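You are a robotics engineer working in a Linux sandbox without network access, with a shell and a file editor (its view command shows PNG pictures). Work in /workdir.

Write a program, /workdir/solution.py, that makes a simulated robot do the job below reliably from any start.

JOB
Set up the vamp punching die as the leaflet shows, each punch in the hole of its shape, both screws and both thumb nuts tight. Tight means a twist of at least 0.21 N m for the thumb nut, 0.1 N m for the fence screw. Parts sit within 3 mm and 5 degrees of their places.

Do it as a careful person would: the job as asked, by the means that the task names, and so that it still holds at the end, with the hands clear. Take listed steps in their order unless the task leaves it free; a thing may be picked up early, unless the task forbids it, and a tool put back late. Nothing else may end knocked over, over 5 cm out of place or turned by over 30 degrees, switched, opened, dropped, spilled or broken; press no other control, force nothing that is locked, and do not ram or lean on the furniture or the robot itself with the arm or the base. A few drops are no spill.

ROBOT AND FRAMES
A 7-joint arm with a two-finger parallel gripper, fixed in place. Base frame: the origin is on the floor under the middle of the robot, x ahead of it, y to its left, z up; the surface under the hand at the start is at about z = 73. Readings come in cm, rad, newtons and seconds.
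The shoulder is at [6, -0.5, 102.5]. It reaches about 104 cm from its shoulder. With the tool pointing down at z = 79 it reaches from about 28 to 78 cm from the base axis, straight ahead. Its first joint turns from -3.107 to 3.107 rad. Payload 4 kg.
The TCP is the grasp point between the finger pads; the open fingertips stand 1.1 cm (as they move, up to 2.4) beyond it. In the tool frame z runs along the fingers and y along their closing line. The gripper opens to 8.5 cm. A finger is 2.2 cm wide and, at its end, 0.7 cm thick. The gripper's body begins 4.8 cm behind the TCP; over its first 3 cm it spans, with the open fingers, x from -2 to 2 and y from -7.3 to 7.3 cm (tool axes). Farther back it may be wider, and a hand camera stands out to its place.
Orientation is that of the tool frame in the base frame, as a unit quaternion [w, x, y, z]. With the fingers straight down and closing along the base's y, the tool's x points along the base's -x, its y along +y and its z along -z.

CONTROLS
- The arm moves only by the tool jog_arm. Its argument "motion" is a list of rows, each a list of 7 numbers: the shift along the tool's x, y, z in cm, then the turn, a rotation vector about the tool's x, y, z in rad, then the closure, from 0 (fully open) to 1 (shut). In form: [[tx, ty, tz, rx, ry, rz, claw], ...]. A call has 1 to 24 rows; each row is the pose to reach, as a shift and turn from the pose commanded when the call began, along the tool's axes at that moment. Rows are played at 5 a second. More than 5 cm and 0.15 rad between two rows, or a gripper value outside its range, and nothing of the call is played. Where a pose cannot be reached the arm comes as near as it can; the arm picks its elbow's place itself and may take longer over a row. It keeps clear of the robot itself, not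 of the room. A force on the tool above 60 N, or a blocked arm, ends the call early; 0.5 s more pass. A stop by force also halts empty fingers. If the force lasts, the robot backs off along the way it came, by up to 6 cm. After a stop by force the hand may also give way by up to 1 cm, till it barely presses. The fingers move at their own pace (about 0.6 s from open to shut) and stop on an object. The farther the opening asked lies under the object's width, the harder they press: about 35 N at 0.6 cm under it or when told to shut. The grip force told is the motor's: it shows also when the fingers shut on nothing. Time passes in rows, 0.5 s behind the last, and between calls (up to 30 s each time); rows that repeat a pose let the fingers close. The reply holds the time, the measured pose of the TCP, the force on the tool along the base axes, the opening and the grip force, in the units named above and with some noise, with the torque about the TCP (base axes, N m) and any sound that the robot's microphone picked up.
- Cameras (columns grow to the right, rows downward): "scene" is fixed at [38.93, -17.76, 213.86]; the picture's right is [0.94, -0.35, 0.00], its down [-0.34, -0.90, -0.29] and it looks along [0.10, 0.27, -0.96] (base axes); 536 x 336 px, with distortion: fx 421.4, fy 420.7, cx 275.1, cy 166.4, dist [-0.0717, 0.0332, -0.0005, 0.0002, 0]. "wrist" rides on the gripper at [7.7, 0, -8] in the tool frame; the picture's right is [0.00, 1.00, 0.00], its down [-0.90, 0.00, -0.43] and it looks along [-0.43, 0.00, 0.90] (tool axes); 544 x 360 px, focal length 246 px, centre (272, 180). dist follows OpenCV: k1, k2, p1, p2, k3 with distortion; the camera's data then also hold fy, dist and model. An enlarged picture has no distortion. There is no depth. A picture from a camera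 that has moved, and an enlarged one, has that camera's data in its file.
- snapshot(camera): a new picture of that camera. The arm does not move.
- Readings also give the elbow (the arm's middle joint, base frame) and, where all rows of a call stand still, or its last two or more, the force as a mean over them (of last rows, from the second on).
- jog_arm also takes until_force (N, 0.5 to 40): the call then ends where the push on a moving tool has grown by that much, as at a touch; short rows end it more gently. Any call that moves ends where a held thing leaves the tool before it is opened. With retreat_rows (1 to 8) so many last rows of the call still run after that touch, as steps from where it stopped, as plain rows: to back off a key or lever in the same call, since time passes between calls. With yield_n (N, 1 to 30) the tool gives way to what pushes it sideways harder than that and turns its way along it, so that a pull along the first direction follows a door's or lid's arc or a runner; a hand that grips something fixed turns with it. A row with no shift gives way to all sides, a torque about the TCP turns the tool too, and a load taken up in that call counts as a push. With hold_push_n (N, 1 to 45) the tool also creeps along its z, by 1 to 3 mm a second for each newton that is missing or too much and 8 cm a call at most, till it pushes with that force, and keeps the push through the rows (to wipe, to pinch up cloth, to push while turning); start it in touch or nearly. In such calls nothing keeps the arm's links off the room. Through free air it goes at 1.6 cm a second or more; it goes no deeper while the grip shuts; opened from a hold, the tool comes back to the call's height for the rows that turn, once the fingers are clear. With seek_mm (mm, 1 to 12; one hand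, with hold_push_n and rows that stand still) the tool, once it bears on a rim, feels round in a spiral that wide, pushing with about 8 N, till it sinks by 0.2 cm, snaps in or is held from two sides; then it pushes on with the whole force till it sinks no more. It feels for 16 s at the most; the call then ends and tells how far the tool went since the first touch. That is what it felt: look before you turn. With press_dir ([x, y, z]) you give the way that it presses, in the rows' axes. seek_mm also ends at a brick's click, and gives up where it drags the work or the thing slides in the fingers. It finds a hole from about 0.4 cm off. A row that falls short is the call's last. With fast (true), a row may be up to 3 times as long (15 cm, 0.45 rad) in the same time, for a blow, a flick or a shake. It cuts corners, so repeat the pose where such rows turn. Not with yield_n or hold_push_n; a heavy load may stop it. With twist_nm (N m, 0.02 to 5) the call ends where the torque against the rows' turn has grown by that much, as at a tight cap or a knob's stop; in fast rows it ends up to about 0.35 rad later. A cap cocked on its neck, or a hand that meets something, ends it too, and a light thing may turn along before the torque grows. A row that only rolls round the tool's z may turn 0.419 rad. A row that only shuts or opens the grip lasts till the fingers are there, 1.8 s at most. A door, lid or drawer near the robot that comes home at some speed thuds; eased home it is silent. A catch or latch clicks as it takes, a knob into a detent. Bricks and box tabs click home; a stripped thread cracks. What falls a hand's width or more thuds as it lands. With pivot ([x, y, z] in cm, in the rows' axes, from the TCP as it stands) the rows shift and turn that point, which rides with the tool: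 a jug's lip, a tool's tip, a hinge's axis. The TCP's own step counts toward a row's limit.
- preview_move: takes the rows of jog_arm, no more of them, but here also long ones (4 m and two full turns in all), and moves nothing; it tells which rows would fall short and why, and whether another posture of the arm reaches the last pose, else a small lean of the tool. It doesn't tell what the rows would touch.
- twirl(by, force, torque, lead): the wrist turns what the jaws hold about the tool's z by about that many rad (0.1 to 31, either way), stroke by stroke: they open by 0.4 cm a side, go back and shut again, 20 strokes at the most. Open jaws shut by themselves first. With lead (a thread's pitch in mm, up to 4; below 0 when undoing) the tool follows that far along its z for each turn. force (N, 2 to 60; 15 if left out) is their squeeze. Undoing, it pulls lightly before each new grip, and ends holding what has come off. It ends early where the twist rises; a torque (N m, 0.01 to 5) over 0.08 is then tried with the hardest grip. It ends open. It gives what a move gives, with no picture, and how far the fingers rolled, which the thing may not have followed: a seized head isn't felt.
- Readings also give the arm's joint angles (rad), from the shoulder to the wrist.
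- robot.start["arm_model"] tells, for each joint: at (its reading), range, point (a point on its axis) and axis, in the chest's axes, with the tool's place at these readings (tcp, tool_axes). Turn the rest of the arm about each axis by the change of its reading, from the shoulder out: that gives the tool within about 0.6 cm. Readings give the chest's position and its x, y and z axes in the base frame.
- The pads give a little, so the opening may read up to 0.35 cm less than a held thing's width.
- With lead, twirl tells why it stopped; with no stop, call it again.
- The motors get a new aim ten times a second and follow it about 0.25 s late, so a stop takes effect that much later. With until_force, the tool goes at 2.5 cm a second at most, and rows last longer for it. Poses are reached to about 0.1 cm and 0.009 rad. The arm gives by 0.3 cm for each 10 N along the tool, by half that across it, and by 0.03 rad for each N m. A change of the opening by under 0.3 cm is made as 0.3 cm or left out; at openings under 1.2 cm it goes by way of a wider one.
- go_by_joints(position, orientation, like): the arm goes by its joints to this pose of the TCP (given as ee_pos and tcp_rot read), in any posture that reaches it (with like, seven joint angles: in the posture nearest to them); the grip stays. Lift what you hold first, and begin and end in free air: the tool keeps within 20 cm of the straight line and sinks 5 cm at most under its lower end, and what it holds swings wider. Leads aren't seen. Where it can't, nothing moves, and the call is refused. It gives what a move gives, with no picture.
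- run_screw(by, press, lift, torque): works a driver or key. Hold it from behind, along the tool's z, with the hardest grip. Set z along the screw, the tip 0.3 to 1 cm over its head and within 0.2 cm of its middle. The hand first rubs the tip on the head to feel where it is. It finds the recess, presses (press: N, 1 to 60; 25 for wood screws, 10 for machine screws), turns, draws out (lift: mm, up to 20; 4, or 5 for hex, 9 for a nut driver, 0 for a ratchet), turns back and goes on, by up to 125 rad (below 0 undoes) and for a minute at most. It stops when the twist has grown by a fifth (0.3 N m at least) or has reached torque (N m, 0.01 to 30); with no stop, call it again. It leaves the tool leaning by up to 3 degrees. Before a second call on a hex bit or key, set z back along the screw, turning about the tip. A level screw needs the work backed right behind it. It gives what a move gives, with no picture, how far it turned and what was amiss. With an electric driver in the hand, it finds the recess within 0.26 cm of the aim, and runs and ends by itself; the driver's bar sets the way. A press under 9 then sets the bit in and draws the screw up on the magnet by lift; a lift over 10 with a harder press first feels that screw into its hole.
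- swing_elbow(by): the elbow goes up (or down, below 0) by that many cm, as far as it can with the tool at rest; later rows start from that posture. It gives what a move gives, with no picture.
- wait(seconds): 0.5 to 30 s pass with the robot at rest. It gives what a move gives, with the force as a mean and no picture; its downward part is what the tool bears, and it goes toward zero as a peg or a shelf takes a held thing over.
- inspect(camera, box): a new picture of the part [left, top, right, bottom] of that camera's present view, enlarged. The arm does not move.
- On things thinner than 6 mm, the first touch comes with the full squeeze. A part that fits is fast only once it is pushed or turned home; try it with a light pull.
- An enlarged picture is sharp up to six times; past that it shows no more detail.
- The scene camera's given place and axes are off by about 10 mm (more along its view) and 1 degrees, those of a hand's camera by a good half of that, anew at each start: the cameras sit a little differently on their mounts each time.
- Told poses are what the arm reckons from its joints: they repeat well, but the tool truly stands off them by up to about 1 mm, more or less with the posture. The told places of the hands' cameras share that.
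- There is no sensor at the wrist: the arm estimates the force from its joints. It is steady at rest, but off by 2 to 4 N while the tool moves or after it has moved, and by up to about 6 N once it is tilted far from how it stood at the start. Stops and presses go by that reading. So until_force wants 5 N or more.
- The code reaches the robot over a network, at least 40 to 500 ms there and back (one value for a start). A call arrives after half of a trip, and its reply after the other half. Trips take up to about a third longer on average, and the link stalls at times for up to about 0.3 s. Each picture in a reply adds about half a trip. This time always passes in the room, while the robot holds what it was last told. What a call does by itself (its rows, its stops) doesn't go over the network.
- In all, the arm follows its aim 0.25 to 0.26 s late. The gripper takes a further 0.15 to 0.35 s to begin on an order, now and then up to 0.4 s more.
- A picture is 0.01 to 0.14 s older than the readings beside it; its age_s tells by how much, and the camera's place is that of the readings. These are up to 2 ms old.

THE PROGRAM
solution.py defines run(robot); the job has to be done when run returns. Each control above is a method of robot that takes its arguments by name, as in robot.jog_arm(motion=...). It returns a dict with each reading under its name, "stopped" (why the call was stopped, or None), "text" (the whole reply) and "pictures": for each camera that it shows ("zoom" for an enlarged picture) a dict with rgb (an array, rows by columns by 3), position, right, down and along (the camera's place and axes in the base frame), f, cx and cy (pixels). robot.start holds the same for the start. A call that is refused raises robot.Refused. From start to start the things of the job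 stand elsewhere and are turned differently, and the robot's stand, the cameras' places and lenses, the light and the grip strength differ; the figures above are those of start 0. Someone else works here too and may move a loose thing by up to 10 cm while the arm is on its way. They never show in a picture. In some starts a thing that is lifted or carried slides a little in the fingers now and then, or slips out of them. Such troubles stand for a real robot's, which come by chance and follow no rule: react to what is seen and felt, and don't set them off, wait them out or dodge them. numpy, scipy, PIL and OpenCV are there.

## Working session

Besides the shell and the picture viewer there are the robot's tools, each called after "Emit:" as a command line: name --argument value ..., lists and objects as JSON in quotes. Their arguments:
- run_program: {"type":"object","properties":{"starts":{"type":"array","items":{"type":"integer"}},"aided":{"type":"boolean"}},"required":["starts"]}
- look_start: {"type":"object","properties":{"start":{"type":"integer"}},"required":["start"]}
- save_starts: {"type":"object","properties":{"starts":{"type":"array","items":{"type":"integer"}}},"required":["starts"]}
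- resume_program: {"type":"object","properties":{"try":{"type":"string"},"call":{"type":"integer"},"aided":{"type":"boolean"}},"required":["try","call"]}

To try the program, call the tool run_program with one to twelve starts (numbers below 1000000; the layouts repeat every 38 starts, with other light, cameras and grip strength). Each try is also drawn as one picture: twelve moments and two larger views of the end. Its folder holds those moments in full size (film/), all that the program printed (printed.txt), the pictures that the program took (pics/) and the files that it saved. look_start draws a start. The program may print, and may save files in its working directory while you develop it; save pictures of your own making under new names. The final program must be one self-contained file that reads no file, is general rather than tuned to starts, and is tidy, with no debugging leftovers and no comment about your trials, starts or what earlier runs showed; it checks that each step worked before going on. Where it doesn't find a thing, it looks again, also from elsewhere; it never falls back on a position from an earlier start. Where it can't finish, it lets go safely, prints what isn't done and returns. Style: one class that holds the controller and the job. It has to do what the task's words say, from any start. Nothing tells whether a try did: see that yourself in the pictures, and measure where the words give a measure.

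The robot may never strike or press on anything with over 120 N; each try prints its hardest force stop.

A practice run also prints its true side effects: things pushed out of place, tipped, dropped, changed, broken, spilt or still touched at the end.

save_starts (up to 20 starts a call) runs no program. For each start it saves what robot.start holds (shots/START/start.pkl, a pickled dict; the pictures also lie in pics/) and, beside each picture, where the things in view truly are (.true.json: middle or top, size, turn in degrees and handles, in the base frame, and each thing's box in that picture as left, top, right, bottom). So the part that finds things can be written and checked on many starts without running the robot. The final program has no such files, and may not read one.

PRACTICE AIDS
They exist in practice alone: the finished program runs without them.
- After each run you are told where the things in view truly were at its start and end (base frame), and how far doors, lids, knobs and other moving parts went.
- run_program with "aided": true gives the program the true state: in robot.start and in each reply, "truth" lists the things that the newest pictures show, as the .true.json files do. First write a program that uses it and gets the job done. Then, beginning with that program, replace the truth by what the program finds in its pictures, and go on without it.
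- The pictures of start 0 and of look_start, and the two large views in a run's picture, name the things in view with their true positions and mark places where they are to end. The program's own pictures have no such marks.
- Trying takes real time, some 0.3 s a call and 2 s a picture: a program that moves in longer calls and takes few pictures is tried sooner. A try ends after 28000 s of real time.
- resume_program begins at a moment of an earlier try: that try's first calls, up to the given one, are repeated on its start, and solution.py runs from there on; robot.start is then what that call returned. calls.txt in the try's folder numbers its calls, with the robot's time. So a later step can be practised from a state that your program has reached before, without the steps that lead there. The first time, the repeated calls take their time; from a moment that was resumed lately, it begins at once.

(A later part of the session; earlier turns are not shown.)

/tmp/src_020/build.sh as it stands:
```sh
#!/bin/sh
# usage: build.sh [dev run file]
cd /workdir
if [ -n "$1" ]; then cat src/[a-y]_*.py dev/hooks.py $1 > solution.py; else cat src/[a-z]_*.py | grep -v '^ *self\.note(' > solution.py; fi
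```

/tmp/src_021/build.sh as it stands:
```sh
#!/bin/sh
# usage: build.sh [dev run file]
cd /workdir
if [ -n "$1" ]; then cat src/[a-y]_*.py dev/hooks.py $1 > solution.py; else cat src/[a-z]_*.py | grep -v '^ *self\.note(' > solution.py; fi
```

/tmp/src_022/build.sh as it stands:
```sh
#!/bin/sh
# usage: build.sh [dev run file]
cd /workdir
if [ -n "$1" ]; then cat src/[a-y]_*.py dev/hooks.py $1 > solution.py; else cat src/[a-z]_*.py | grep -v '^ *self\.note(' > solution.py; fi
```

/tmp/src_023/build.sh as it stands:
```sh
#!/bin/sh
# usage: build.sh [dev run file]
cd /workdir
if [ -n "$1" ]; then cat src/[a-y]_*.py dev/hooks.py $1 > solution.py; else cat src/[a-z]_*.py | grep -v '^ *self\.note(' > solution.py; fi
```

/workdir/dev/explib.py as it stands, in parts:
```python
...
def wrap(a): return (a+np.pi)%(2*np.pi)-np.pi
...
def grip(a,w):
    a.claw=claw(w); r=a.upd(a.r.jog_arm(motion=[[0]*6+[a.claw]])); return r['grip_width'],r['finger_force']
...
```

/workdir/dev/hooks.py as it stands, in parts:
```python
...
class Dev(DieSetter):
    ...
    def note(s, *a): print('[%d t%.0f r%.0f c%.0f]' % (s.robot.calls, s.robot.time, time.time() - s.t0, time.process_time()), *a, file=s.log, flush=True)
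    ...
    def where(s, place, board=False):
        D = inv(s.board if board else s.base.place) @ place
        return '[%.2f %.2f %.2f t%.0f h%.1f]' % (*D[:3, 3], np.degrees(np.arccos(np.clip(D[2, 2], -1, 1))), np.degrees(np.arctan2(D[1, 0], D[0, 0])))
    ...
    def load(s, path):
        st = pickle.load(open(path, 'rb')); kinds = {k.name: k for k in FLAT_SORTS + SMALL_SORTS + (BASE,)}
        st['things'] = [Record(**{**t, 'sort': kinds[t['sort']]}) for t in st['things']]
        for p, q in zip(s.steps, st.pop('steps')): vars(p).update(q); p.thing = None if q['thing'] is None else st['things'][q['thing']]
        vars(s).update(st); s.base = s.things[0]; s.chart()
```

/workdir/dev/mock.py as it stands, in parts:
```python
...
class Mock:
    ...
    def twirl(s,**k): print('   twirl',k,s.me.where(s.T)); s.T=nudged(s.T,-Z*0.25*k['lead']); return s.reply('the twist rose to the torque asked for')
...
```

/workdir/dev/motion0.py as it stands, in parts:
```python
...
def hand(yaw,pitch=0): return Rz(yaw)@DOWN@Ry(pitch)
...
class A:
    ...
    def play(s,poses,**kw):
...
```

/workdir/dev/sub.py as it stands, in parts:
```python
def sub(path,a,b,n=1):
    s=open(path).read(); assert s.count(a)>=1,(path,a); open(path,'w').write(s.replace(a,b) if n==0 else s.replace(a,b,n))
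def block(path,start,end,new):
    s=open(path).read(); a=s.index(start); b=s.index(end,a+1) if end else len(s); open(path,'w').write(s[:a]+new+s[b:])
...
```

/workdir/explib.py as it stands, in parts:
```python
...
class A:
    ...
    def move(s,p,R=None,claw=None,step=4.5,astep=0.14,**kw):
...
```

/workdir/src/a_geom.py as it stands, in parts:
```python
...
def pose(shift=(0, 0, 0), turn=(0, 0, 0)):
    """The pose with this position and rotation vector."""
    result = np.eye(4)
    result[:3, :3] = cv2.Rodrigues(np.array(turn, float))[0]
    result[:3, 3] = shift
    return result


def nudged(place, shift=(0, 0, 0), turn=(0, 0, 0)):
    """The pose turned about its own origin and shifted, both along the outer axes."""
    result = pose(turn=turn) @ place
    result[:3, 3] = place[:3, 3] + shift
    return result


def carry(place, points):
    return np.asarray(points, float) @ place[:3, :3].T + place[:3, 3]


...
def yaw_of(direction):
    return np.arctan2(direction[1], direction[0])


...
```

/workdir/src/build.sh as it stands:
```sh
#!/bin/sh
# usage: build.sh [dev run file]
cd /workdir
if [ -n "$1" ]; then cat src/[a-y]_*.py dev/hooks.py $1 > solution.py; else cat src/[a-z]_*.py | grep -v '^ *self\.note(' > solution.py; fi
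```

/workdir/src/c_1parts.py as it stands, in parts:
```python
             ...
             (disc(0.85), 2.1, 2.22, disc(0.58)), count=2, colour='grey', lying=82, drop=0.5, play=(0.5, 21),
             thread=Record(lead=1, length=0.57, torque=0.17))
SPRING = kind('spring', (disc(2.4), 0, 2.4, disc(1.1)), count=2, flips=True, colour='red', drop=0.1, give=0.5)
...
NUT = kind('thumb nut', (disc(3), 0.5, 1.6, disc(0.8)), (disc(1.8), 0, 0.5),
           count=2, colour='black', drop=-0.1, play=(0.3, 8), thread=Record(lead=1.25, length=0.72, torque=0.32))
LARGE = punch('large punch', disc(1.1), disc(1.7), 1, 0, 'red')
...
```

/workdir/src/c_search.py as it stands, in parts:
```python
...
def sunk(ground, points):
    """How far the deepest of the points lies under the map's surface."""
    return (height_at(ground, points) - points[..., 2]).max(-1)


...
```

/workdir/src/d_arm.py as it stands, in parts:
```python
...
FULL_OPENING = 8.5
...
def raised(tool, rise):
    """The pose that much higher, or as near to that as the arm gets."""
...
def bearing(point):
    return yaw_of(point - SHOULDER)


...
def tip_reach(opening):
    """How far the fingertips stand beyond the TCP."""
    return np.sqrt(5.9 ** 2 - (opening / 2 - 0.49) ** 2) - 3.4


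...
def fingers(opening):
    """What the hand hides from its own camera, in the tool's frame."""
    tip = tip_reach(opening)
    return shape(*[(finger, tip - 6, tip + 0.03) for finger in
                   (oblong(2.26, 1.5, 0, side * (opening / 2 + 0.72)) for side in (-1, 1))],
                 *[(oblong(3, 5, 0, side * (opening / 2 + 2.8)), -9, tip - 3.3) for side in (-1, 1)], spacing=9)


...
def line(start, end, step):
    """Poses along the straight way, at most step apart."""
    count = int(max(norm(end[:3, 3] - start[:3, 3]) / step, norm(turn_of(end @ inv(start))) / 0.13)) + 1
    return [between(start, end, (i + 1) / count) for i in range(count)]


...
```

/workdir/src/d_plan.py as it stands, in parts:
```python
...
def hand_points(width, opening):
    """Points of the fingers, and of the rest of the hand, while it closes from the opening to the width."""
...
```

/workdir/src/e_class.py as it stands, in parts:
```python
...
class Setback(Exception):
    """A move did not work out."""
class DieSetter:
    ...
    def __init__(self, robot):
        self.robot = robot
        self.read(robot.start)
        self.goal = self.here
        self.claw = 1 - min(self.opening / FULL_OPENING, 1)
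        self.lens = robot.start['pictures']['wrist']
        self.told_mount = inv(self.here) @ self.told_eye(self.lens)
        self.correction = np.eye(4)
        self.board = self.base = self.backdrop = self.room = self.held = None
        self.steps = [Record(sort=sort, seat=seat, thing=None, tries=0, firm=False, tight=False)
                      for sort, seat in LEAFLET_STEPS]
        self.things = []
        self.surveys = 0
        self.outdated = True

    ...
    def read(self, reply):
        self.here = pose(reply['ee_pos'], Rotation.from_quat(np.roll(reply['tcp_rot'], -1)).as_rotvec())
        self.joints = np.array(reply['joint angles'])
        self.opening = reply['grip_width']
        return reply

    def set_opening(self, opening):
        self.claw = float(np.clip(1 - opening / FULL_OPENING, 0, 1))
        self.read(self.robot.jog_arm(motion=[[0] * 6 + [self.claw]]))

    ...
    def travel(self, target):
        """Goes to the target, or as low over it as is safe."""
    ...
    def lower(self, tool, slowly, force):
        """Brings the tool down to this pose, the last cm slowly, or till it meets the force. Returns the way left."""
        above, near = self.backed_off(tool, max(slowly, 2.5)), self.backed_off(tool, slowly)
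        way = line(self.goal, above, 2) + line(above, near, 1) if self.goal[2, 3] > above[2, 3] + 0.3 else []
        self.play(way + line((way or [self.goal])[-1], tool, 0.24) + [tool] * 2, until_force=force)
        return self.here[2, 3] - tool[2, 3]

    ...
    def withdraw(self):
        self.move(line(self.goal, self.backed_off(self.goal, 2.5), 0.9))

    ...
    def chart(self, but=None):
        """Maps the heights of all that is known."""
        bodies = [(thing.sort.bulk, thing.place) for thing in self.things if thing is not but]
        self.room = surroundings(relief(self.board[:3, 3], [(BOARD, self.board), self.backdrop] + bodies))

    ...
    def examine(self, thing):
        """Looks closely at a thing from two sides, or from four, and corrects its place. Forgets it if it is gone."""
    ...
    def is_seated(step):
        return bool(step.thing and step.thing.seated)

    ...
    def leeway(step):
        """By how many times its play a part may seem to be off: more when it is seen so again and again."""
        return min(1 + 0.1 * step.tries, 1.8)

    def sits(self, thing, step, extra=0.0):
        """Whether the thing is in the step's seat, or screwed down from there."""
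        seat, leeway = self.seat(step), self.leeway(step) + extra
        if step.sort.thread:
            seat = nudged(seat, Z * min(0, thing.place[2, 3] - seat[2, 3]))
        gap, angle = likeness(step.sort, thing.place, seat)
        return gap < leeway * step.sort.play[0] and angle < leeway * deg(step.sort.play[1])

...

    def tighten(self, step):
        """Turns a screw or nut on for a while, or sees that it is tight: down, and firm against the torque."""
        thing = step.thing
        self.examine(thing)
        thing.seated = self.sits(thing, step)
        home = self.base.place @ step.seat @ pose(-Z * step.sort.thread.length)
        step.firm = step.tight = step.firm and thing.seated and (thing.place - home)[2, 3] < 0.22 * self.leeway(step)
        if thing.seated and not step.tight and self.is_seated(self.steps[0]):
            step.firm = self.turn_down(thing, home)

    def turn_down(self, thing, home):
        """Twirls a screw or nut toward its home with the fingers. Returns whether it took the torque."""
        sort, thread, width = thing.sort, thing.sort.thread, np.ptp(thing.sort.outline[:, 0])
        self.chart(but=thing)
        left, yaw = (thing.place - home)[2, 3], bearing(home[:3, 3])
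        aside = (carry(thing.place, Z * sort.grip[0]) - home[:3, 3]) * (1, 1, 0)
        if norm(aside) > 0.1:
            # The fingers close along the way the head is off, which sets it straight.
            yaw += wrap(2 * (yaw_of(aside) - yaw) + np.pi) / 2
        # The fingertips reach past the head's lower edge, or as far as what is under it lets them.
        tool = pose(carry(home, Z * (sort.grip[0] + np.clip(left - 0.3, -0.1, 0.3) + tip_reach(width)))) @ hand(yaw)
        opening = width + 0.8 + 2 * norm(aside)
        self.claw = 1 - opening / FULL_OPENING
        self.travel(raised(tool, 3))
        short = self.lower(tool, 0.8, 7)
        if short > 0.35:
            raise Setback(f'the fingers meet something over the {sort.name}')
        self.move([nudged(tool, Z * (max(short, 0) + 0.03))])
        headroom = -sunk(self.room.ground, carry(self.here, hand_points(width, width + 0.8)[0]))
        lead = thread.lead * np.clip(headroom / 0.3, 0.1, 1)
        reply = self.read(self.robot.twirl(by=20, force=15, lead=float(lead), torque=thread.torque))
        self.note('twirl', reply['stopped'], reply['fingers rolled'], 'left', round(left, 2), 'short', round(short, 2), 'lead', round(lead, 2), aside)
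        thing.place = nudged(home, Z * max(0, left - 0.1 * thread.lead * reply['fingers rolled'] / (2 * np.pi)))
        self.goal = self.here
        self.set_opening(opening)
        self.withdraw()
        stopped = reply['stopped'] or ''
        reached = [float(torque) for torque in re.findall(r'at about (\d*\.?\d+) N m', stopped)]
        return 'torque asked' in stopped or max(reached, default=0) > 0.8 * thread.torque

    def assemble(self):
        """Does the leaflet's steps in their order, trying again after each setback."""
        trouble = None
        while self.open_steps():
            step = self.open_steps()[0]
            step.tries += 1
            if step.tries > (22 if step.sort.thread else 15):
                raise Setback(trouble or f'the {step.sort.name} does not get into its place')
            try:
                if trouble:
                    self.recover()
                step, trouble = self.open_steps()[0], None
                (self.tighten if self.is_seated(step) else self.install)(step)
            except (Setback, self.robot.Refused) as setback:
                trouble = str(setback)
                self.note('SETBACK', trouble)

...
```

```bash
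cd /workdir && cat dev/all.py dev/vlib.py dev/exlib.py dev/sub.py; cat dev/run_main.py; sed -n 1,25p dev/t_flat.py; ls runs; ls runs/023_start1 | grep -v '^v[0-9]' | head -50; sed -n 288,298p src/e_class.py
```

```text
import glob
for f in sorted(glob.glob('/workdir/src/[a-y]_*.py'))+['/workdir/dev/vlib.py']: exec(compile(open(f).read(),f,'exec'))
import sys,pickle,time,glob
sys.path.insert(0,'/workdir/dev')
from frames import dieframe,things
from mont import mont
import numpy as np
np.set_printoptions(precision=3,suppress=True,linewidth=170)
def draw(view,items,scale=1,crop=None):
    im=cv2.resize(np.ascontiguousarray(view.rgb[:,:,::-1]),None,fx=scale,fy=scale,interpolation=cv2.INTER_CUBIC)
    for body,place,bl,*c in items:
        _,px,n,_=contour(changed(view,blockers=bl),body,place)
        for p in px: cv2.circle(im,tuple(int(x) for x in np.round(((p+0.5)*scale-0.5)*16)),12,c[0] if c else (255,0,255),-1,cv2.LINE_AA,4)
    return im
def fit_dims(make,sight,x0,spread,reaches,verbose=False):
    """sight: list of (view, key, place(x), blockers); make(x,key)->shape. joint GN over x (dims and poses)."""
    x=np.array(x0,float); spread=np.array(spread,float); ims=[tones(s[0]) for s in sight]
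    for reach in reaches:
        rows=[]; sup=[]; cache={}
        def mk(k,key):
            if (k,key) not in cache:
                y=x.copy()
                if k>=0: y[k]+=1e-5
                cache[k,key]=make(y,key)
            return cache[k,key]
        for im,(v,key,place,bl,idx) in zip(ims,sight):
            b=mk(-1,key); T=place(x); pts,px,n,_=contour(changed(v,blockers=bl),b,T)
            if len(pts)<4: sup.append(0); continue
            look={tuple(p):i for i,p in enumerate(b.points)}; ii=np.array([look[tuple(p)] for p in pts])
            span=max(2,reach*v.f/norm(carry(T,b.middle))); off,cl=nearest_edges(im,px,n,span)
            J=np.zeros((len(pts),len(x)))
            for k in idx:
                y=x.copy(); y[k]+=1e-5; bb=mk(k,key) if k<make.n else b
                if len(bb.points)!=len(b.points): bb=b
                J[:,k]=((project(v,carry(place(y),bb.points[ii]))-px)*n).sum(1)/1e-5*spread[k]
            rows.append((J,off,cl,np.full(len(pts),span))); sup.append((cl*np.exp(-(off/span)**2)).mean())
        J,off,cl,span=(np.concatenate(c) for c in zip(*rows)); st=np.zeros(len(x))
        for _ in range(4):
            w=cl/span**2/(1+(3*(off-J@st)/span)**2)
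            st=np.linalg.solve(J.T*w@J+np.eye(len(x)),J.T*w@off-(x-x0)/spread)
        x=x+st*spread
    return x,np.array(sup)
def loadv(run,n):
    v=Record(**pickle.load(open(f'/workdir/runs/{run}/v{n:03d}.pkl','rb')))
    if not hasattr(v,'scale'):
        ray=v.eye[:3,:3]@np.r_[(np.array([272,180])-v.centre)/v.f,1]; v.scale=v.f/((75-v.eye[2,3])/ray[2])
    return v
def show(run,ns,out='/workdir/m0.png',cols=3,size=None):
    ims=[]
    for n in ns:
        im=np.ascontiguousarray(loadv(run,n).rgb[:,:,::-1]); cv2.putText(im,str(n),(5,20),0,0.7,(255,0,255),2); ims.append(im)
    mont(ims,cols,out,size)
STARTS=(0,2,4,9,10,11,13,14,16,19)
def loads(st,r='019'):
    run=f'{r}_start{st}'; S=pickle.load(open(f'/workdir/runs/{run}/survey.pkl','rb')); return S,[loadv(run,n) for n in S['views']]
def ortho(V,frame,corner,extent,z,cell,grid=5):
    size=tuple(int(e/cell) for e in extent); acc=np.zeros((size[1],size[0],3),np.float32); cov=np.zeros(size[::-1],np.float32)
    for v in V:
        pl=frame@pose((*corner,z)); m=plan_view(v,open_pixels(v),pl,size,cell); acc+=plan_view(v,v.rgb.astype(np.float32),pl,size,cell)*m[...,None]; cov+=m
    im=np.ascontiguousarray((acc/np.maximum(cov,1e-3)[...,None]).astype(np.uint8)[::-1,:,::-1])
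    if grid:
        for u in np.arange(np.ceil(corner[0]/grid)*grid,corner[0]+extent[0],grid):
            for w in np.arange(np.ceil(corner[1]/grid)*grid,corner[1]+extent[1],grid):
                p=(int(round((u-corner[0])/cell)),size[1]-1-int(round((w-corner[1])/cell))); cv2.drawMarker(im,p,(255,0,255),cv2.MARKER_CROSS,7)
    return im
def strip(V,k,T,r=2.6,n=3,size=200,over=True):
    ims=[]
    for v in cut_outs(V,carry(T,k.body.middle),r)[:n]:
        sc=size/max(v.rgb.shape[:2]); im=draw(v,[(k.body,inv(v.eye)@T,v.blockers)] if over else [],sc)
        c=np.zeros((size,size,3),np.uint8); c[:im.shape[0],:im.shape[1]]=im[:size,:size]; ims.append(c)
    return ims+[np.zeros((size,size,3),np.uint8)]*(n-len(ims))
def offline(S,quiet=False):
    s=DieSetter.__new__(DieSetter); s.board=s.frame=S['frame']; s.steps=[]; s.correction=S['correction']; s.told_mount=S['told_mount']
    s.things=[Record(sort=BASE,place=s.frame,seated=True,trusted=True)]; s.notes=[]; s.backdrop=STAND,s.frame@pose((3,22,-.9))@pose(turn=X*deg(60)); s.seat=s.wanted=None; s.note=(lambda *a: s.notes.append(a)) if quiet else (lambda *a: print(*a)); return s
def describe(s,t):
    D=inv(s.frame)@t.place; return '%s%s[%.1f,%.1f,%.2f t%.0f]'%(t.sort.name[:5],'?'*(not t.trusted),*D[:3,3],np.degrees(np.arccos(np.clip(D[2,2],-1,1))))
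def state(run,name=None):
    fs=sorted(glob.glob(f'/workdir/runs/{run}/state_s*.pkl')); st=pickle.load(open(f'/workdir/runs/{run}/state_{name}.pkl' if name else fs[0],'rb'))
    kinds={k.name:k for k in FLAT_SORTS+SMALL_SORTS+(BASE,)}; st['things']=[Record(**{**t,'sort':kinds[t['sort']]}) for t in st['things']]
    s=DieSetter.__new__(DieSetter); steps=st.pop('steps',None); vars(s).update(st); s.note=print; s.held=None; s.base=s.things[0]
    if 'frame' in st: s.board=st['frame']
    s.frame=s.base.place; s.where=lambda T,b=False: wh(s,T)
    s.steps=[Record(sort=k,seat=p,thing=None,tries=0,firm=False,tight=False) for k,p in LEAFLET_STEPS]
    for p,q in zip(s.steps,steps or []): vars(p).update(q); p.thing=None if q['thing'] is None else s.things[q['thing']]
    return s
def bright(im,g=0.6): return np.ascontiguousarray((255*(im/255)**g).astype(np.uint8))
def lab(im,t): cv2.putText(im,str(t),(5,20),0,0.6,(255,0,255),2); return im
def wh(s,T):
    D=inv(s.frame)@T; return '[%.2f %.2f %.2f t%.0f h%.1f]'%(*D[:3,3],np.degrees(np.arccos(np.clip(D[2,2],-1,1))),np.degrees(np.arctan2(D[1,0],D[0,0])))
KINDS=lambda: {k.name:k for k in FLAT_SORTS+SMALL_SORTS}
def hands(name=None):
    H=[Record(**h) for f in 'ab' for h in pickle.load(open(f'/workdir/dev/hand_{f}.pkl','rb'))]
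    H=[h for h in H if name is None or h.name.startswith(name)]
    for h in H: h.view=changed(loadv(h.run,h.n),eye=h.mount); h.sort=KINDS()[h.name]; h.tag=h.run[9:]+'/%d'%h.n
    return H
def tile(v,items,T,k,size=300,g=0.75,r=None):
    c=project(v,carry(inv(v.eye)@T,k.body.middle)); half=(r or k.body.radius+0.5)*v.f/carry(inv(v.eye)@T,k.body.middle)[2]
    sc=size/2/half; M=np.array([[sc,0,size/2-sc*c[0]],[0,sc,size/2-sc*c[1]]])
    w=changed(v,rgb=bright(cv2.warpAffine(v.rgb,M,(size,size),flags=cv2.INTER_CUBIC),g),f=v.f*sc,centre=(v.centre-c)*sc+size/2)
    return draw(w,[(b,inv(v.eye)@P_,v.blockers,*col) for b,P_,*col in items])
exec(open('/workdir/dev/all.py').read())
import re
def exams(run):
    """every examine of a run: name, support, call, view numbers (close), fitted place in the die frame (approx)"""
    out=[]; pend=[]; txt=open(f'/workdir/runs/{run}/log.txt').read(); last=None; board=None
    for line in txt.split('\n'):
        ns=[int(n) for n in re.findall(r' v(\d+)',line.split('[')[0])]
        if ns: pend=ns
        m=re.search(r'\] die \S+ \[(\S+) (\S+) (\S+) t\d+ h(\S+)\]',line)
        if m: board=[float(x) for x in m.groups()]
        m=re.search(r'\[(\d+) t.*\] examine (.*?) (\S+) \[(\S+) (\S+) (\S+) t(\d+) h(\S+)\] was \[(\S+) (\S+) (\S+) t(\d+) h(\S+)\]',line)
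        if m:
            out.append(Record(run=run,call=int(m[1]),name=m[2],support=float(m[3]),at=[float(x) for x in m.groups()[3:8]],was=[float(x) for x in m.groups()[8:]],ns=pend[-4:][1::2] if len(pend)==4 else pend[-2:],die=board or [0,0,0,0]))
    return out
def place_of(s,e,at=None):
    x,y,z,t,h=at or e.at; base=s.board@pose(e.die[:3],Z*deg(e.die[3]))
    return base@pose((x,y,z),Z*deg(h+180*(t>90)))@pose(turn=Y*deg(t))
def terms(V,k,T):
    f,(sup,cnt)=align([(v,k.body,lambda f,b=inv(v.eye): b@T) for v in V],[1e-4],())
    return sup@cnt/max(cnt.sum()+10,.25*len(k.body.points)),standing_out(V,k.body,T) if k.colour else 0
def sub(path,a,b,n=1):
    s=open(path).read(); assert s.count(a)>=1,(path,a); open(path,'w').write(s.replace(a,b) if n==0 else s.replace(a,b,n))
def block(path,start,end,new):
    s=open(path).read(); a=s.index(start); b=s.index(end,a+1) if end else len(s); open(path,'w').write(s[:a]+new+s[b:])
G,V,P,S,A,D,C=('/workdir/src/%s.py'%n for n in 'a_geom b_vision c_1parts c_search d_arm d_plan e_class'.split())
import traceback
class Run(Dev):
    def install(s, step):
        super().install(step)
        if s.is_seated(step): s.save('i%d' % [i for i, p in enumerate(s.steps) if p is step][0])
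    def tighten(s, step):
        super().tighten(step); s.note('TIGHT' if step.tight else 'turned', s.where(step.thing.place)); s.save('t%d' % s.robot.calls)
    def survey(s, wanted):
        if s.surveys >= 10: raise RuntimeError('too many surveys')
        super().survey(wanted)
    def find_things(s, views, wanted):
        super().find_things(views, wanted); s.note([t.sort.name[:5] + '?' * (not t.trusted) + s.where(t.place) for t in s.things if t.sort is wanted or not t.trusted]); s.save('s%d' % s.surveys)
def run(robot):
    s = Run(robot)
    try: s.work()
    except Exception: s.note(traceback.format_exc()); print('stopped early')
exec(open('/workdir/dev/all.py').read())
import re
def survey_views(run,k):
    """views of the k-th survey"""
    txt=open(f'/workdir/runs/{run}/log.txt').read(); i=txt.index(f'STATE s{k} '); ns=[int(n) for n in re.findall(r' v(\d+)',txt[:i])]
    cnt=(18 if (k-1)%3<2 else 24)+(4 if k>1 else 0); return ns[-cnt:]
if __name__=='__main__':
  for run,k in eval(sys.argv[1]):
    s=state(run,f's{k}'); ns=survey_views(run,k); V=[loadv(run,n) for n in ns]; old=[t for t in s.things if not t.seated and not t.sort.colour]
    s.things=[t for t in s.things if t.seated]; t0=time.process_time()
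    area, extent = s.board @ pose((-54, -27, 0)), (108, 46)
    edges_at = lru_cache(lambda height: plan_edges(V, area @ pose(Z * height), extent, 0.3)); out=[]
    for sort in FLAT_SORTS:
        if any(t.sort is sort for t in s.things): continue
        f=find_flat(amid(V,s.bodies()+[s.backdrop]),edges_at,sort,s.footing()); o=[t for t in old if t.sort is sort]
        if f and f[0][0]>sort.sure: s.things.append(Record(sort=sort,place=f[0][1],seated=False,trusted=True))
        d=likeness(sort,f[0][1],o[0].place)[0] if o and f else 9
        out.append('%s %.2f'%(sort.name[:6],f[0][0])+(wh(s,f[0][1])+'was'+(wh(s,o[0].place) if o else '-') if d>0.15 else '') if f else sort.name+' none')
    print(run[4:],k,ns[0],*out,'%.0fs'%(time.process_time()-t0),flush=True)
002_start1
003_start0
004_start0
005_start0
006_start0
007_start0
008_start0
009_start0
010_start0
011_start16
012_start0
013_start0
014_start0
015_start0
016_start11
016_start13
016_start16
016_start19
016_start2
016_start9
019_start0
019_start10
019_start11
019_start13
019_start14
019_start16
019_start19
019_start2
019_start4
019_start9
020_start0
020_start14
020_start3
021_start0
021_start10
021_start11
021_start13
021_start14
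021_start16
021_start19
021_start2
021_start3
021_start4
021_start7
021_start9
022_start0
022_start10
022_start11
022_start13
022_start14
022_start16
022_start19
022_start2
022_start3
022_start4
022_start7
022_start9
023_start1
023_start10
023_start12
023_start14
023_start15
023_start17
023_start18
023_start4
023_start5
023_start6
023_start8
023_start9
024_start12
calls.log
calls.txt
film.png
log.txt
printed.txt
solution.py
state_i0.pkl
state_i1.pkl
state_i10.pkl
state_i11.pkl
state_i12.pkl
state_i2.pkl
state_i3.pkl
state_i4.pkl
state_i5.pkl
state_i6.pkl
state_i7.pkl
state_i8.pkl
state_i9.pkl
state_s1.pkl
state_s2.pkl
state_s3.pkl
state_s4.pkl
state_s5.pkl
state_s6.pkl
state_s7.pkl
state_s8.pkl
state_t241.pkl
state_t256.pkl
state_t271.pkl
state_t287.pkl
state_t302.pkl
state_t315.pkl
state_t322.pkl
state_t328.pkl
        self.room = surroundings(relief(self.board[:3, 3], [(BOARD, self.board), self.backdrop] + bodies))

    def footing(self, but=None):
        """The map of what a loose part may rest on."""
        return widened(relief(self.board[:3, 3], [(BOARD, self.board)] + self.bodies(but)), -0.1)

    def backing(self, views, place):
        """How well the views bear out the die at this place, with all that is seated on it."""
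        motion = place @ inv(self.base.place)
        parts = [(thing.sort.body, motion @ thing.place) for thing in self.things if thing.seated]
        return np.mean([refine(amid(views, parts[:i] + parts[i + 1:]), *part, (0.1, 0.1, 0.1, 0, 0, 0), (0.15,))[0]
```

```bash
cd /workdir && cat dev/run_x.py; cat dev/hooks.py; cut -c1-200 runs/024_start12/log.txt | head -30; for r in runs/023_*; do echo -n "$r: "; grep -E "twirl|TIGHT" $r/log.txt | sed -E 's/.*TIGHT.*/|/; s/.*twirl (None|.*) ([0-9.]+) left (\S+) .*/\3(\1)/; s/\(None\)//; s/\(.*torque asked.*\)/T/; s/\(.*at about (\S+) .*\)/h\1/; s/\((.{12}).*\)/(\1)/' | tr '\n' ' '; echo; done
```

```text
import traceback
def run(robot):
    s = Dev(robot); s.load('/workdir/runs/023_start12/state_i1.pkl'); step = s.steps[1]
    try:
        for k in range(4):
            step.tries += 1; s.tighten(step); s.note('after', step.firm, step.tight, step.thing.seated, s.where(step.thing.place))
            if step.tight: break
    except Exception: s.note(traceback.format_exc())


# ======== development hooks
import pickle, time
np.set_printoptions(precision=3, suppress=True, linewidth=200)
class Spy:
    def __init__(s, robot): s.r = robot; s.calls = 0; s.time = robot.start['time_s']; s.f = open('calls.log', 'w'); s.truth = robot.start.get('truth')
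    def __getattr__(s, name):
        a = getattr(s.r, name)
        if name in ('start', 'Refused'): return a
        def call(**kw):
            s.calls += 1
            try: r = a(**kw)
            except s.r.Refused as e: print(s.calls, name, kw, 'REFUSED', e, file=s.f, flush=True); raise
            s.time = r.get('time_s', s.time)
            if name != 'inspect': print(s.calls, name, len(kw.get('motion', [])), {k: v for k, v in kw.items() if k != 'motion'}, r['text'].replace('\n', ' | ')[:900], file=s.f, flush=True)
            return r
        return call
class Dev(DieSetter):
    def __init__(s, robot):
        s.log = open('log.txt', 'w'); s.shots = []; s.t0 = time.time()
        if 'wrist' not in robot.start.get('pictures', {}): robot.start['pictures'] = robot.snapshot(camera='wrist')['pictures']
        super().__init__(Spy(robot))
    def note(s, *a): print('[%d t%.0f r%.0f c%.0f]' % (s.robot.calls, s.robot.time, time.time() - s.t0, time.process_time()), *a, file=s.log, flush=True)
    def photo(s, *a, **k):
        v = super().photo(*a, **k); v.n = len(s.shots); s.shots.append(0); print('   v%d' % v.n, file=s.log, end='')
        pickle.dump(vars(v), open('v%03d.pkl' % v.n, 'wb')); return v
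    def where(s, place, board=False):
        D = inv(s.board if board else s.base.place) @ place
        return '[%.2f %.2f %.2f t%.0f h%.1f]' % (*D[:3, 3], np.degrees(np.arccos(np.clip(D[2, 2], -1, 1))), np.degrees(np.arctan2(D[1, 0], D[0, 0])))
    def save(s, name):
        st = {k: getattr(s, k) for k in ('board', 'correction', 'told_mount', 'goal', 'claw', 'surveys', 'outdated', 'backdrop', 'lens')}
        st['things'] = [{**vars(t), 'sort': t.sort.name} for t in s.things]
        st['steps'] = [dict(tries=p.tries, firm=p.firm, tight=p.tight, thing=next((i for i, t in enumerate(s.things) if t is p.thing), None)) for p in s.steps]
        pickle.dump(st, open('state_%s.pkl' % name, 'wb')); s.note('STATE', name, 'call', s.robot.calls)
    def load(s, path):
        st = pickle.load(open(path, 'rb')); kinds = {k.name: k for k in FLAT_SORTS + SMALL_SORTS + (BASE,)}
        st['things'] = [Record(**{**t, 'sort': kinds[t['sort']]}) for t in st['things']]
        for p, q in zip(s.steps, st.pop('steps')): vars(p).update(q); p.thing = None if q['thing'] is None else st['things'][q['thing']]
        vars(s).update(st); s.base = s.things[0]; s.chart()
   v0   v1   v2   v3[6 t436 r9 c1] die 0.56 [-0.01 0.01 0.00 t0 h0.0]
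[6 t436 r9 c2] fence 0.66 [0.12 -3.61 1.60 t0 h179.5] True
[6 t436 r9 c2] examine screw 0.68 [-4.46 -3.63 0.82 t0 h45.1] was [-4.48 -3.63 0.83 t0 h45.1]
[10 t504 r262 c2] twirl None 15.882 left -0.04 short 0.06 lead 0.1 [0.067 0.033 0.   ]
[12 t507 r267 c2] after False False True [-4.50 -3.70 0.86 t0 h-0.0]
   v4   v5   v6   v7[21 t519 r288 c3] die 0.49 [0.00 0.01 0.00 t0 h-0.0]
[21 t519 r288 c3] fence 0.64 [-0.00 -3.66 1.60 t0 h-179.9] True
[21 t519 r288 c4] examine screw 0.67 [-4.67 -3.72 0.79 t3 h45.0] was [-4.50 -3.70 0.86 t0 h0.0]
[25 t588 r481 c4] twirl None 15.359 left -0.07 short 0.08 lead 0.1 [-0.028  0.128  0.   ]
[27 t591 r485 c4] after False False True [-4.50 -3.70 0.86 t0 h0.0]
   v8   v9   v10   v11[36 t603 r503 c5] die 0.53 [0.00 -0.01 0.00 t0 h-0.0]
[36 t603 r504 c5] fence 0.65 [-0.01 -3.68 1.60 t0 h-179.5] True
[36 t603 r504 c6] examine screw 0.57 [-4.50 -3.77 0.80 t0 h-0.1] was [-4.50 -3.70 0.86 t0 h0.0]
[40 t672 r768 c6] twirl None 15.882 left -0.06 short 0.08 lead 0.1 [-0.068 -0.061  0.   ]
[42 t674 r772 c6] after False False True [-4.50 -3.70 0.86 t0 h0.0]
   v12   v13   v14   v15[51 t686 r789 c7] die 0.5 [0.00 0.02 0.00 t0 h-0.1]
[51 t686 r789 c7] fence 0.64 [-0.03 -3.66 1.60 t0 h-178.6] True
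[51 t686 r790 c8] examine screw 0.54 [-4.49 -3.77 0.82 t1 h-0.2] was [-4.50 -3.70 0.86 t0 h-0.0]
[55 t755 r1070 c8] twirl None 15.882 left -0.04 short 0.09 lead 0.1 [-0.067 -0.066  0.   ]
[57 t758 r1073 c8] after False False True [-4.50 -3.70 0.86 t0 h-0.0]
runs/023_start1: 0.64 0.59 0.4 0.34 0.13T 0.13h0.15 | | 
runs/023_start10: 0.6 0.65 0.36 0.39 0.2h0.16 0.16h0.12 -0.02h0.14 | | 0.77 0.73 0.45 0.39 0.0T 0.0T | | 
runs/023_start12: 
runs/023_start14: 0.76 0.64 0.49 0.4 0.25T | 0.18T | 0.83 0.85 0.85 0.14T 0.49 0.0T | | 
runs/023_start15: 
runs/023_start17: 0.65 0.61 0.4 0.39 0.21T 0.22T | | 0.86 0.69 0.47 0.41 0.0T 0.0T | | 
runs/023_start18: 0.63 0.62 0.36 0.38 0.17T 0.17 0.03 0.03 0.03h0.16 | | 0.76 0.74 0.41 0.41 0.0T 0.0T | | 
runs/023_start4: 0.69 0.7 0.43 0.4 0.16T 0.19T | | 0.83 0.85 0.48 0.47 0.0T 0.0T | | 
runs/023_start5: 0.7 0.65 0.45 0.43 0.18h0.16 0.11T | | 0.85 0.85 0.49 0.33 0.2T | 0.05T | 
runs/023_start6: 0.52 0.5 0.28 0.24 0.07T -0.05T | | 0.85 0.63 0.3 0.0 0.0T | -0.03T | 
runs/023_start8: 0.6 0.63 0.38 0.36 0.2T 0.14T | | 0.77 0.72 0.46 0.42 0.0T 0.0T | | 
runs/023_start9: 0.62 0.64 0.38 0.34 0.24T 0.12T | | 0.71 0.71 0.36 0.45 0.0T 0.09T | | 
```

```bash
cd /workdir && grep -E "twirl" runs/023_start18/log.txt | head -9 | cut -c1-200; grep -E " twirl " runs/023_start18/calls.log | sed -n 5,9p | sed -E 's/joint angles.*chest axes[^|]*\|//' | cut -c1-420; grep -E " twirl " runs/024_start12/calls.log | sed -n 1,2p | sed -E 's/joint angles.*chest axes[^|]*\|//' | cut -c1-420; grep "examine screw" runs/023_start18/log.txt | tail -8 | cut -c1-150
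```

```text
[300 t670 r1971 c302] twirl None 16.232 left 0.63 short 0.02 lead 1.0 [-0.01   0.007  0.   ]
[315 t756 r2224 c304] twirl None 16.232 left 0.62 short 0.03 lead 1.0 [ 0.018 -0.008  0.   ]
[330 t848 r2587 c306] twirl None 13.09 left 0.36 short -0.02 lead 0.29 [-0.01   0.004  0.   ]
[345 t934 r2927 c308] twirl None 8.325 left 0.38 short -0.01 lead 0.33 [ 0.008 -0.002  0.   ]
[358 t1027 r3301 c311] twirl the twist at the wrist rose to the torque asked for 11.659 left 0.17 short 0.09 lead 0.1 [ 0.001 -0.005  0.   ]
[371 t1124 r3678 c313] twirl None 10.873 left 0.17 short 0.08 lead 0.1 [-0.007  0.016  0.   ]
[384 t1220 r3989 c316] twirl None 9.163 left 0.03 short 0.06 lead 0.1 [-0.007  0.011  0.   ]
[396 t1313 r4344 c317] twirl None 7.802 left 0.03 short 0.1 lead 0.1 [0.017 0.007 0.   ]
[409 t1384 r4597 c319] twirl it turns too hard, or the strokes slip, at about 0.16 N m 4.869 left 0.03 short 0.07 lead 0.1 [-0.001  0.013  0.   ]
358 twirl 0 {'by': 20, 'force': 15, 'lead': 0.1, 'torque': 0.17} time_s: 1026.7 | ee_pos: [32.79, 39.79, 78.97] | tcp_rot: [0.0, 0.949, -0.315, -0.001] | force: [-1.7, 3.0, -0.5] | mean force: [-1.65, 2.94, -0.49] | moment: [-0.32, -0.3, 0.01] | grip_width: 1.71 | finger_force: 0.1 |  fingers rolled: 11.659 | strokes: 8 | stopped: the twist at the wrist rose to the torque asked for
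371 twirl 0 {'by': 20, 'force': 15, 'lead': 0.1, 'torque': 0.17} time_s: 1123.9 | ee_pos: [39.14, 33.37, 78.97] | tcp_rot: [-0.002, 0.87, -0.493, 0.001] | force: [-2.0, 3.2, -0.2] | mean force: [-1.96, 3.16, -0.13] | moment: [-0.32, -0.32, -0.02] | grip_width: 1.65 | finger_force: 0.1 |  fingers rolled: 10.873 | strokes: 8
384 twirl 0 {'by': 20, 'force': 15, 'lead': 0.1, 'torque': 0.17} time_s: 1220.5 | ee_pos: [39.17, 33.41, 78.97] | tcp_rot: [0.001, 0.96, 0.279, -0.007] | force: [-2.6, 2.4, -0.6] | mean force: [-2.61, 2.37, -0.62] | moment: [-0.46, -0.34, 0.03] | grip_width: 1.59 | finger_force: 0.0 |  fingers rolled: 9.163 | strokes: 9
396 twirl 0 {'by': 20, 'force': 15, 'lead': 0.1, 'torque': 0.17} time_s: 1312.9 | ee_pos: [39.1, 33.46, 78.98] | tcp_rot: [-0.003, 0.86, -0.51, 0.001] | force: [-1.9, 2.5, 0.2] | mean force: [-1.89, 2.41, 0.07] | moment: [-0.25, -0.24, 0.08] | grip_width: 1.65 | finger_force: 0.0 |  fingers rolled: 7.802 | strokes: 9
409 twirl 0 {'by': 20, 'force': 15, 'lead': 0.1, 'torque': 0.17} time_s: 1384.1 | ee_pos: [39.12, 33.45, 78.95] | tcp_rot: [0.0, 0.786, -0.618, -0.001] | force: [-1.8, 3.8, -1.4] | mean force: [-1.82, 3.81, -1.37] | moment: [-0.61, -0.26, 0.02] | grip_width: 1.59 | finger_force: 0.1 |  fingers rolled: 4.869 | strokes: 7 | stopped: it turns too hard, or the strokes slip, at about 0.16 N m
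10 twirl 0 {'by': 20, 'force': 15, 'lead': 0.1, 'torque': 0.17} time_s: 504.3 | ee_pos: [46.95, 39.96, 79.01] | tcp_rot: [-0.005, -0.292, 0.956, -0.004] | force: [0.0, 0.8, -1.0] | mean force: [0.08, 0.66, -0.98] | moment: [-0.06, -0.04, -0.06] | grip_width: 1.6 | finger_force: 0.0 |  fingers rolled: 15.882 | strokes: 6
25 twirl 0 {'by': 20, 'force': 15, 'lead': 0.1, 'torque': 0.17} time_s: 588.5 | ee_pos: [46.88, 39.72, 78.96] | tcp_rot: [0.001, -0.28, 0.96, 0.006] | force: [0.9, 0.6, -0.8] | mean force: [0.99, 0.7, -0.84] | moment: [0.05, 0.1, 0.04] | grip_width: 1.76 | finger_force: 0.1 |  fingers rolled: 15.359 | strokes: 6
[341 t863 r2608 c308] examine screw 0.56 [-4.45 -3.71 1.24 t1 h-0.0] was [-4.50 -3.70 1.22 t0 h0.0]
[354 t945 r2949 c310] examine screw 0.5 [-4.44 -3.72 1.03 t2 h-0.0] was [-4.50 -3.70 1.11 t0 h0.0]
[367 t1038 r3320 c313] examine screw 0.83 [4.48 -3.71 1.03 t0 h-0.0] was [4.50 -3.70 1.01 t0 h0.0]
[380 t1135 r3697 c315] examine screw 0.67 [4.47 -3.69 0.89 t1 h0.2] was [4.50 -3.70 0.86 t0 h0.0]
[392 t1228 r4003 c317] examine screw 0.5 [4.48 -3.66 0.89 t1 h0.2] was [4.50 -3.70 0.86 t0 h0.0]
[405 t1324 r4361 c319] examine screw 0.8 [4.47 -3.70 0.89 t1 h-0.1] was [4.50 -3.70 0.86 t0 h-0.0]
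[418 t1396 r4614 c321] examine screw 0.79 [4.49 -3.72 0.87 t0 h0.0] was [4.50 -3.70 0.86 t0 h0.0]
[424 t1402 r4622 c322] examine screw 0.58 [-4.43 -3.70 0.92 t1 h-0.1] was [-4.50 -3.70 0.86 t0 h-0.0]
```

```bash
cd /workdir && cat > /tmp/e1.py <<'EOF'
exec(open('/workdir/dev/sub.py').read())
sub(C,"tries=0, firm=False, tight=False)","tries=0, heights=[], firm=False, tight=False)")
block(C,"    def tighten(self, step):","    def assemble(self):",'''    def tighten(self, step):
        """Turns a screw or nut on for a while, or sees that it is tight: down, and firm against the torque."""
        thing, thread = step.thing, step.sort.thread
        self.examine(thing)
        thing.seated = self.sits(thing, step)
        home = self.base.place @ step.seat @ pose(-Z * thread.length)
        left = (thing.place - home)[2, 3]
        step.firm = step.tight = step.firm and thing.seated and left < 0.22 * self.leeway(step)
        step.heights = (step.heights[-2:] + [left]) * bool(thing.seated)
        if thing.seated and not step.tight and self.is_seated(self.steps[0]):
            opening = self.straddle(thing, home)
            if len(step.heights) == 3 and step.heights[0] - left < 0.12:
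                step.heights = []
                self.start_thread(thing, home)
            else:
                step.firm = self.turn_down(thing, home) > thread.tight * (1.35 if step.tries < 10 else 1.1)
            self.set_opening(opening)
            self.withdraw()

    def straddle(self, thing, home):
        """Brings the fingers down round the head of a screw or nut, on the thread's axis. Returns their opening."""
        sort, width = thing.sort, np.ptp(thing.sort.outline[:, 0])
        self.chart(but=thing)
        left, yaw = (thing.place - home)[2, 3], bearing(home[:3, 3])
        aside = (carry(thing.place, Z * sort.grip[0]) - home[:3, 3]) * (1, 1, 0)
        if norm(aside) > 0.1:
            # The fingers close along the way the head is off, which sets it straight.
            yaw += wrap(2 * (yaw_of(aside) - yaw) + np.pi) / 2
        # The fingertips reach past the head's lower edge, or as far as what is under it lets them.
        height = sort.grip[0] + np.clip(left - 0.3, -0.1, 0.3) + tip_reach(width)
        tool, opening = pose(carry(home, Z * height)) @ hand(yaw), width + 0.8 + 2 * norm(aside)
        self.claw = 1 - opening / FULL_OPENING
        self.travel(raised(tool, 3))
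        short = self.lower(tool, 0.8, 7)
        if short > 0.35:
            raise Setback(f'the fingers meet something over the {sort.name}')
        self.move([nudged(tool, Z * (max(short, 0) + 0.03))])
        return opening

    def start_thread(self, thing, home):
        """Pulls lightly at a screw or nut that does not go on; if it comes, sets it on its thread anew."""
        start = nudged(self.goal, Z * (thing.sort.thread.length - (thing.place - home)[2, 3]))
        above = nudged(start, 0.4 * Z)
        self.set_opening(0)
        stopped = self.play(line(self.goal, above, 0.1) + [above] * 2, until_force=8)
        self.note('pulled', stopped, (self.here - start)[2, 3], self.opening)
        if not stopped:
            short = self.lower(nudged(start, -0.1 * Z), 0.5, 6)
            self.note('set', short)
            thing.place = nudged(home, Z * thing.sort.thread.length)

    def turn_down(self, thing, home):
        """Twirls a screw or nut toward its home with the fingers. Returns the torque that it took."""
        thread, width = thing.sort.thread, np.ptp(thing.sort.outline[:, 0])
        headroom = -sunk(self.room.ground, carry(self.here, hand_points(width, width + 0.8)[0]))
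        lead = thread.lead * np.clip(headroom / 0.3, 0.1, 1)
        reply = self.read(self.robot.twirl(by=20, force=15, lead=float(lead), torque=thread.torque))
        self.goal, stopped = self.here, reply['stopped'] or ''
        self.note('twirl', reply['stopped'], reply['fingers rolled'], 'left', round((thing.place - home)[2, 3], 2), 'lead', round(lead, 2))
        advance = 0.1 * thread.lead * reply['fingers rolled'] / (2 * np.pi)
        thing.place = nudged(home, Z * max(0, (thing.place - home)[2, 3] - advance))
        if 'torque asked' in stopped:
            return thread.torque
        return max(map(float, re.findall(r'at about (\\d*\\.?\\d+) N m', stopped)), default=0)

''')
sub(P,"Record(lead=1, length=0.57, torque=0.17)","Record(lead=1, length=0.57, tight=0.1, torque=0.17)")
sub(P,"Record(lead=1.25, length=0.72, torque=0.32)","Record(lead=1.25, length=0.72, tight=0.21, torque=0.32)")
EOF
python3 /tmp/e1.py
cat > dev/run_x.py <<'EOF'
import traceback
def run(robot):
    s = Dev(robot); s.load('/workdir/runs/023_start12/state_i1.pkl'); step = s.steps[1]; step.heights = [0, 0]
    try:
        for k in range(3):
            step.tries += 1; s.tighten(step); s.note('after', step.firm, step.tight, step.thing.seated, s.where(step.thing.place))
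            if step.tight: break
        s.examine(step.thing)
    except Exception: s.note(traceback.format_exc())
EOF
src/build.sh dev/run_x.py; grep "STATE i1" runs/023_start12/log.txt
```

```text
[216 t431 r1315 c205] STATE i1 call 216
```

Emit:
resume_program --try "023_start12" --call 216

```text
start 12: the program ran to its end; ended at 631 s after 44 calls; force stops 0; side effects: none; picture: runs/025_start12/film.png
truly, at the start (base frame, cm): nylon pad middle [43.1, 60.8, 74.4], turned -45.0 degrees; brass fence middle [45.6, 32.2, 74.4], turned -45.0 degrees; guide plate middle [34.7, 56.6, 74.4], turned -45.0 degrees; strike plate middle [28.3, 50.2, 75.1], turned -45.0 degrees; round punch middle [67.2, 19.9, 75.7], turned -153.0 degrees; round punch middle [64.6, 25.2, 75.7], turned 7.0 degrees; diamond punch middle [72.2, 16.3, 75.7], turned 88.0 degrees; diamond punch middle [65.8, 13.6, 75.7], turned 177.0 degrees; slot punch middle [57.6, 17.9, 74.5], turned -61.0 degrees; slot punch middle [71.2, 4.3, 74.5], turned 30.0 degrees; large punch middle [63.4, 17.9, 75.7], turned 97.0 degrees; rubber spring middle [68.3, 39.4, 75.1], turned 143.0 degrees; bronze bush middle [79.1, 28.8, 74.6], turned -120.0 degrees; rubber spring middle [37.9, 38.3, 75.1], turned 149.0 degrees; bronze bush middle [80.5, 10.3, 74.6], turned -59.0 degrees; thumb nut middle [52.0, 22.4, 74.7], turned 170.0 degrees
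truly, at the end (base frame, cm): nylon pad middle [43.1, 60.8, 74.4], turned -45.0 degrees; brass fence middle [50.2, 36.7, 76.0], turned -45.0 degrees; guide plate middle [34.7, 56.6, 74.4], turned -45.0 degrees; strike plate middle [28.3, 50.2, 75.1], turned -45.0 degrees; round punch middle [64.6, 25.2, 75.7], turned 7.0 degrees; slot punch middle [57.6, 17.9, 74.5], turned -61.0 degrees; slot punch middle [71.2, 4.3, 74.5], turned 30.0 degrees; bronze bush middle [79.1, 28.8, 74.6], turned -120.0 degrees; rubber spring middle [37.9, 38.3, 75.1], turned 149.0 degrees; bronze bush middle [80.5, 10.3, 74.6], turned -59.0 degrees; thumb nut middle [52.0, 22.4, 74.7], turned 170.0 degrees; fence screw middle [50.0, 43.0, 75.9], turned -109.0 degrees; thumb nut middle [46.0, 14.3, 74.7], turned 47.0 degrees; fence screw middle [46.9, 39.9, 76.0], turned -50.0 degrees; die base middle [52.7, 39.3, 78.2], turned -45.0 degrees; die job board middle [49.9, 36.4, 74.0], turned -45.0 degrees
```

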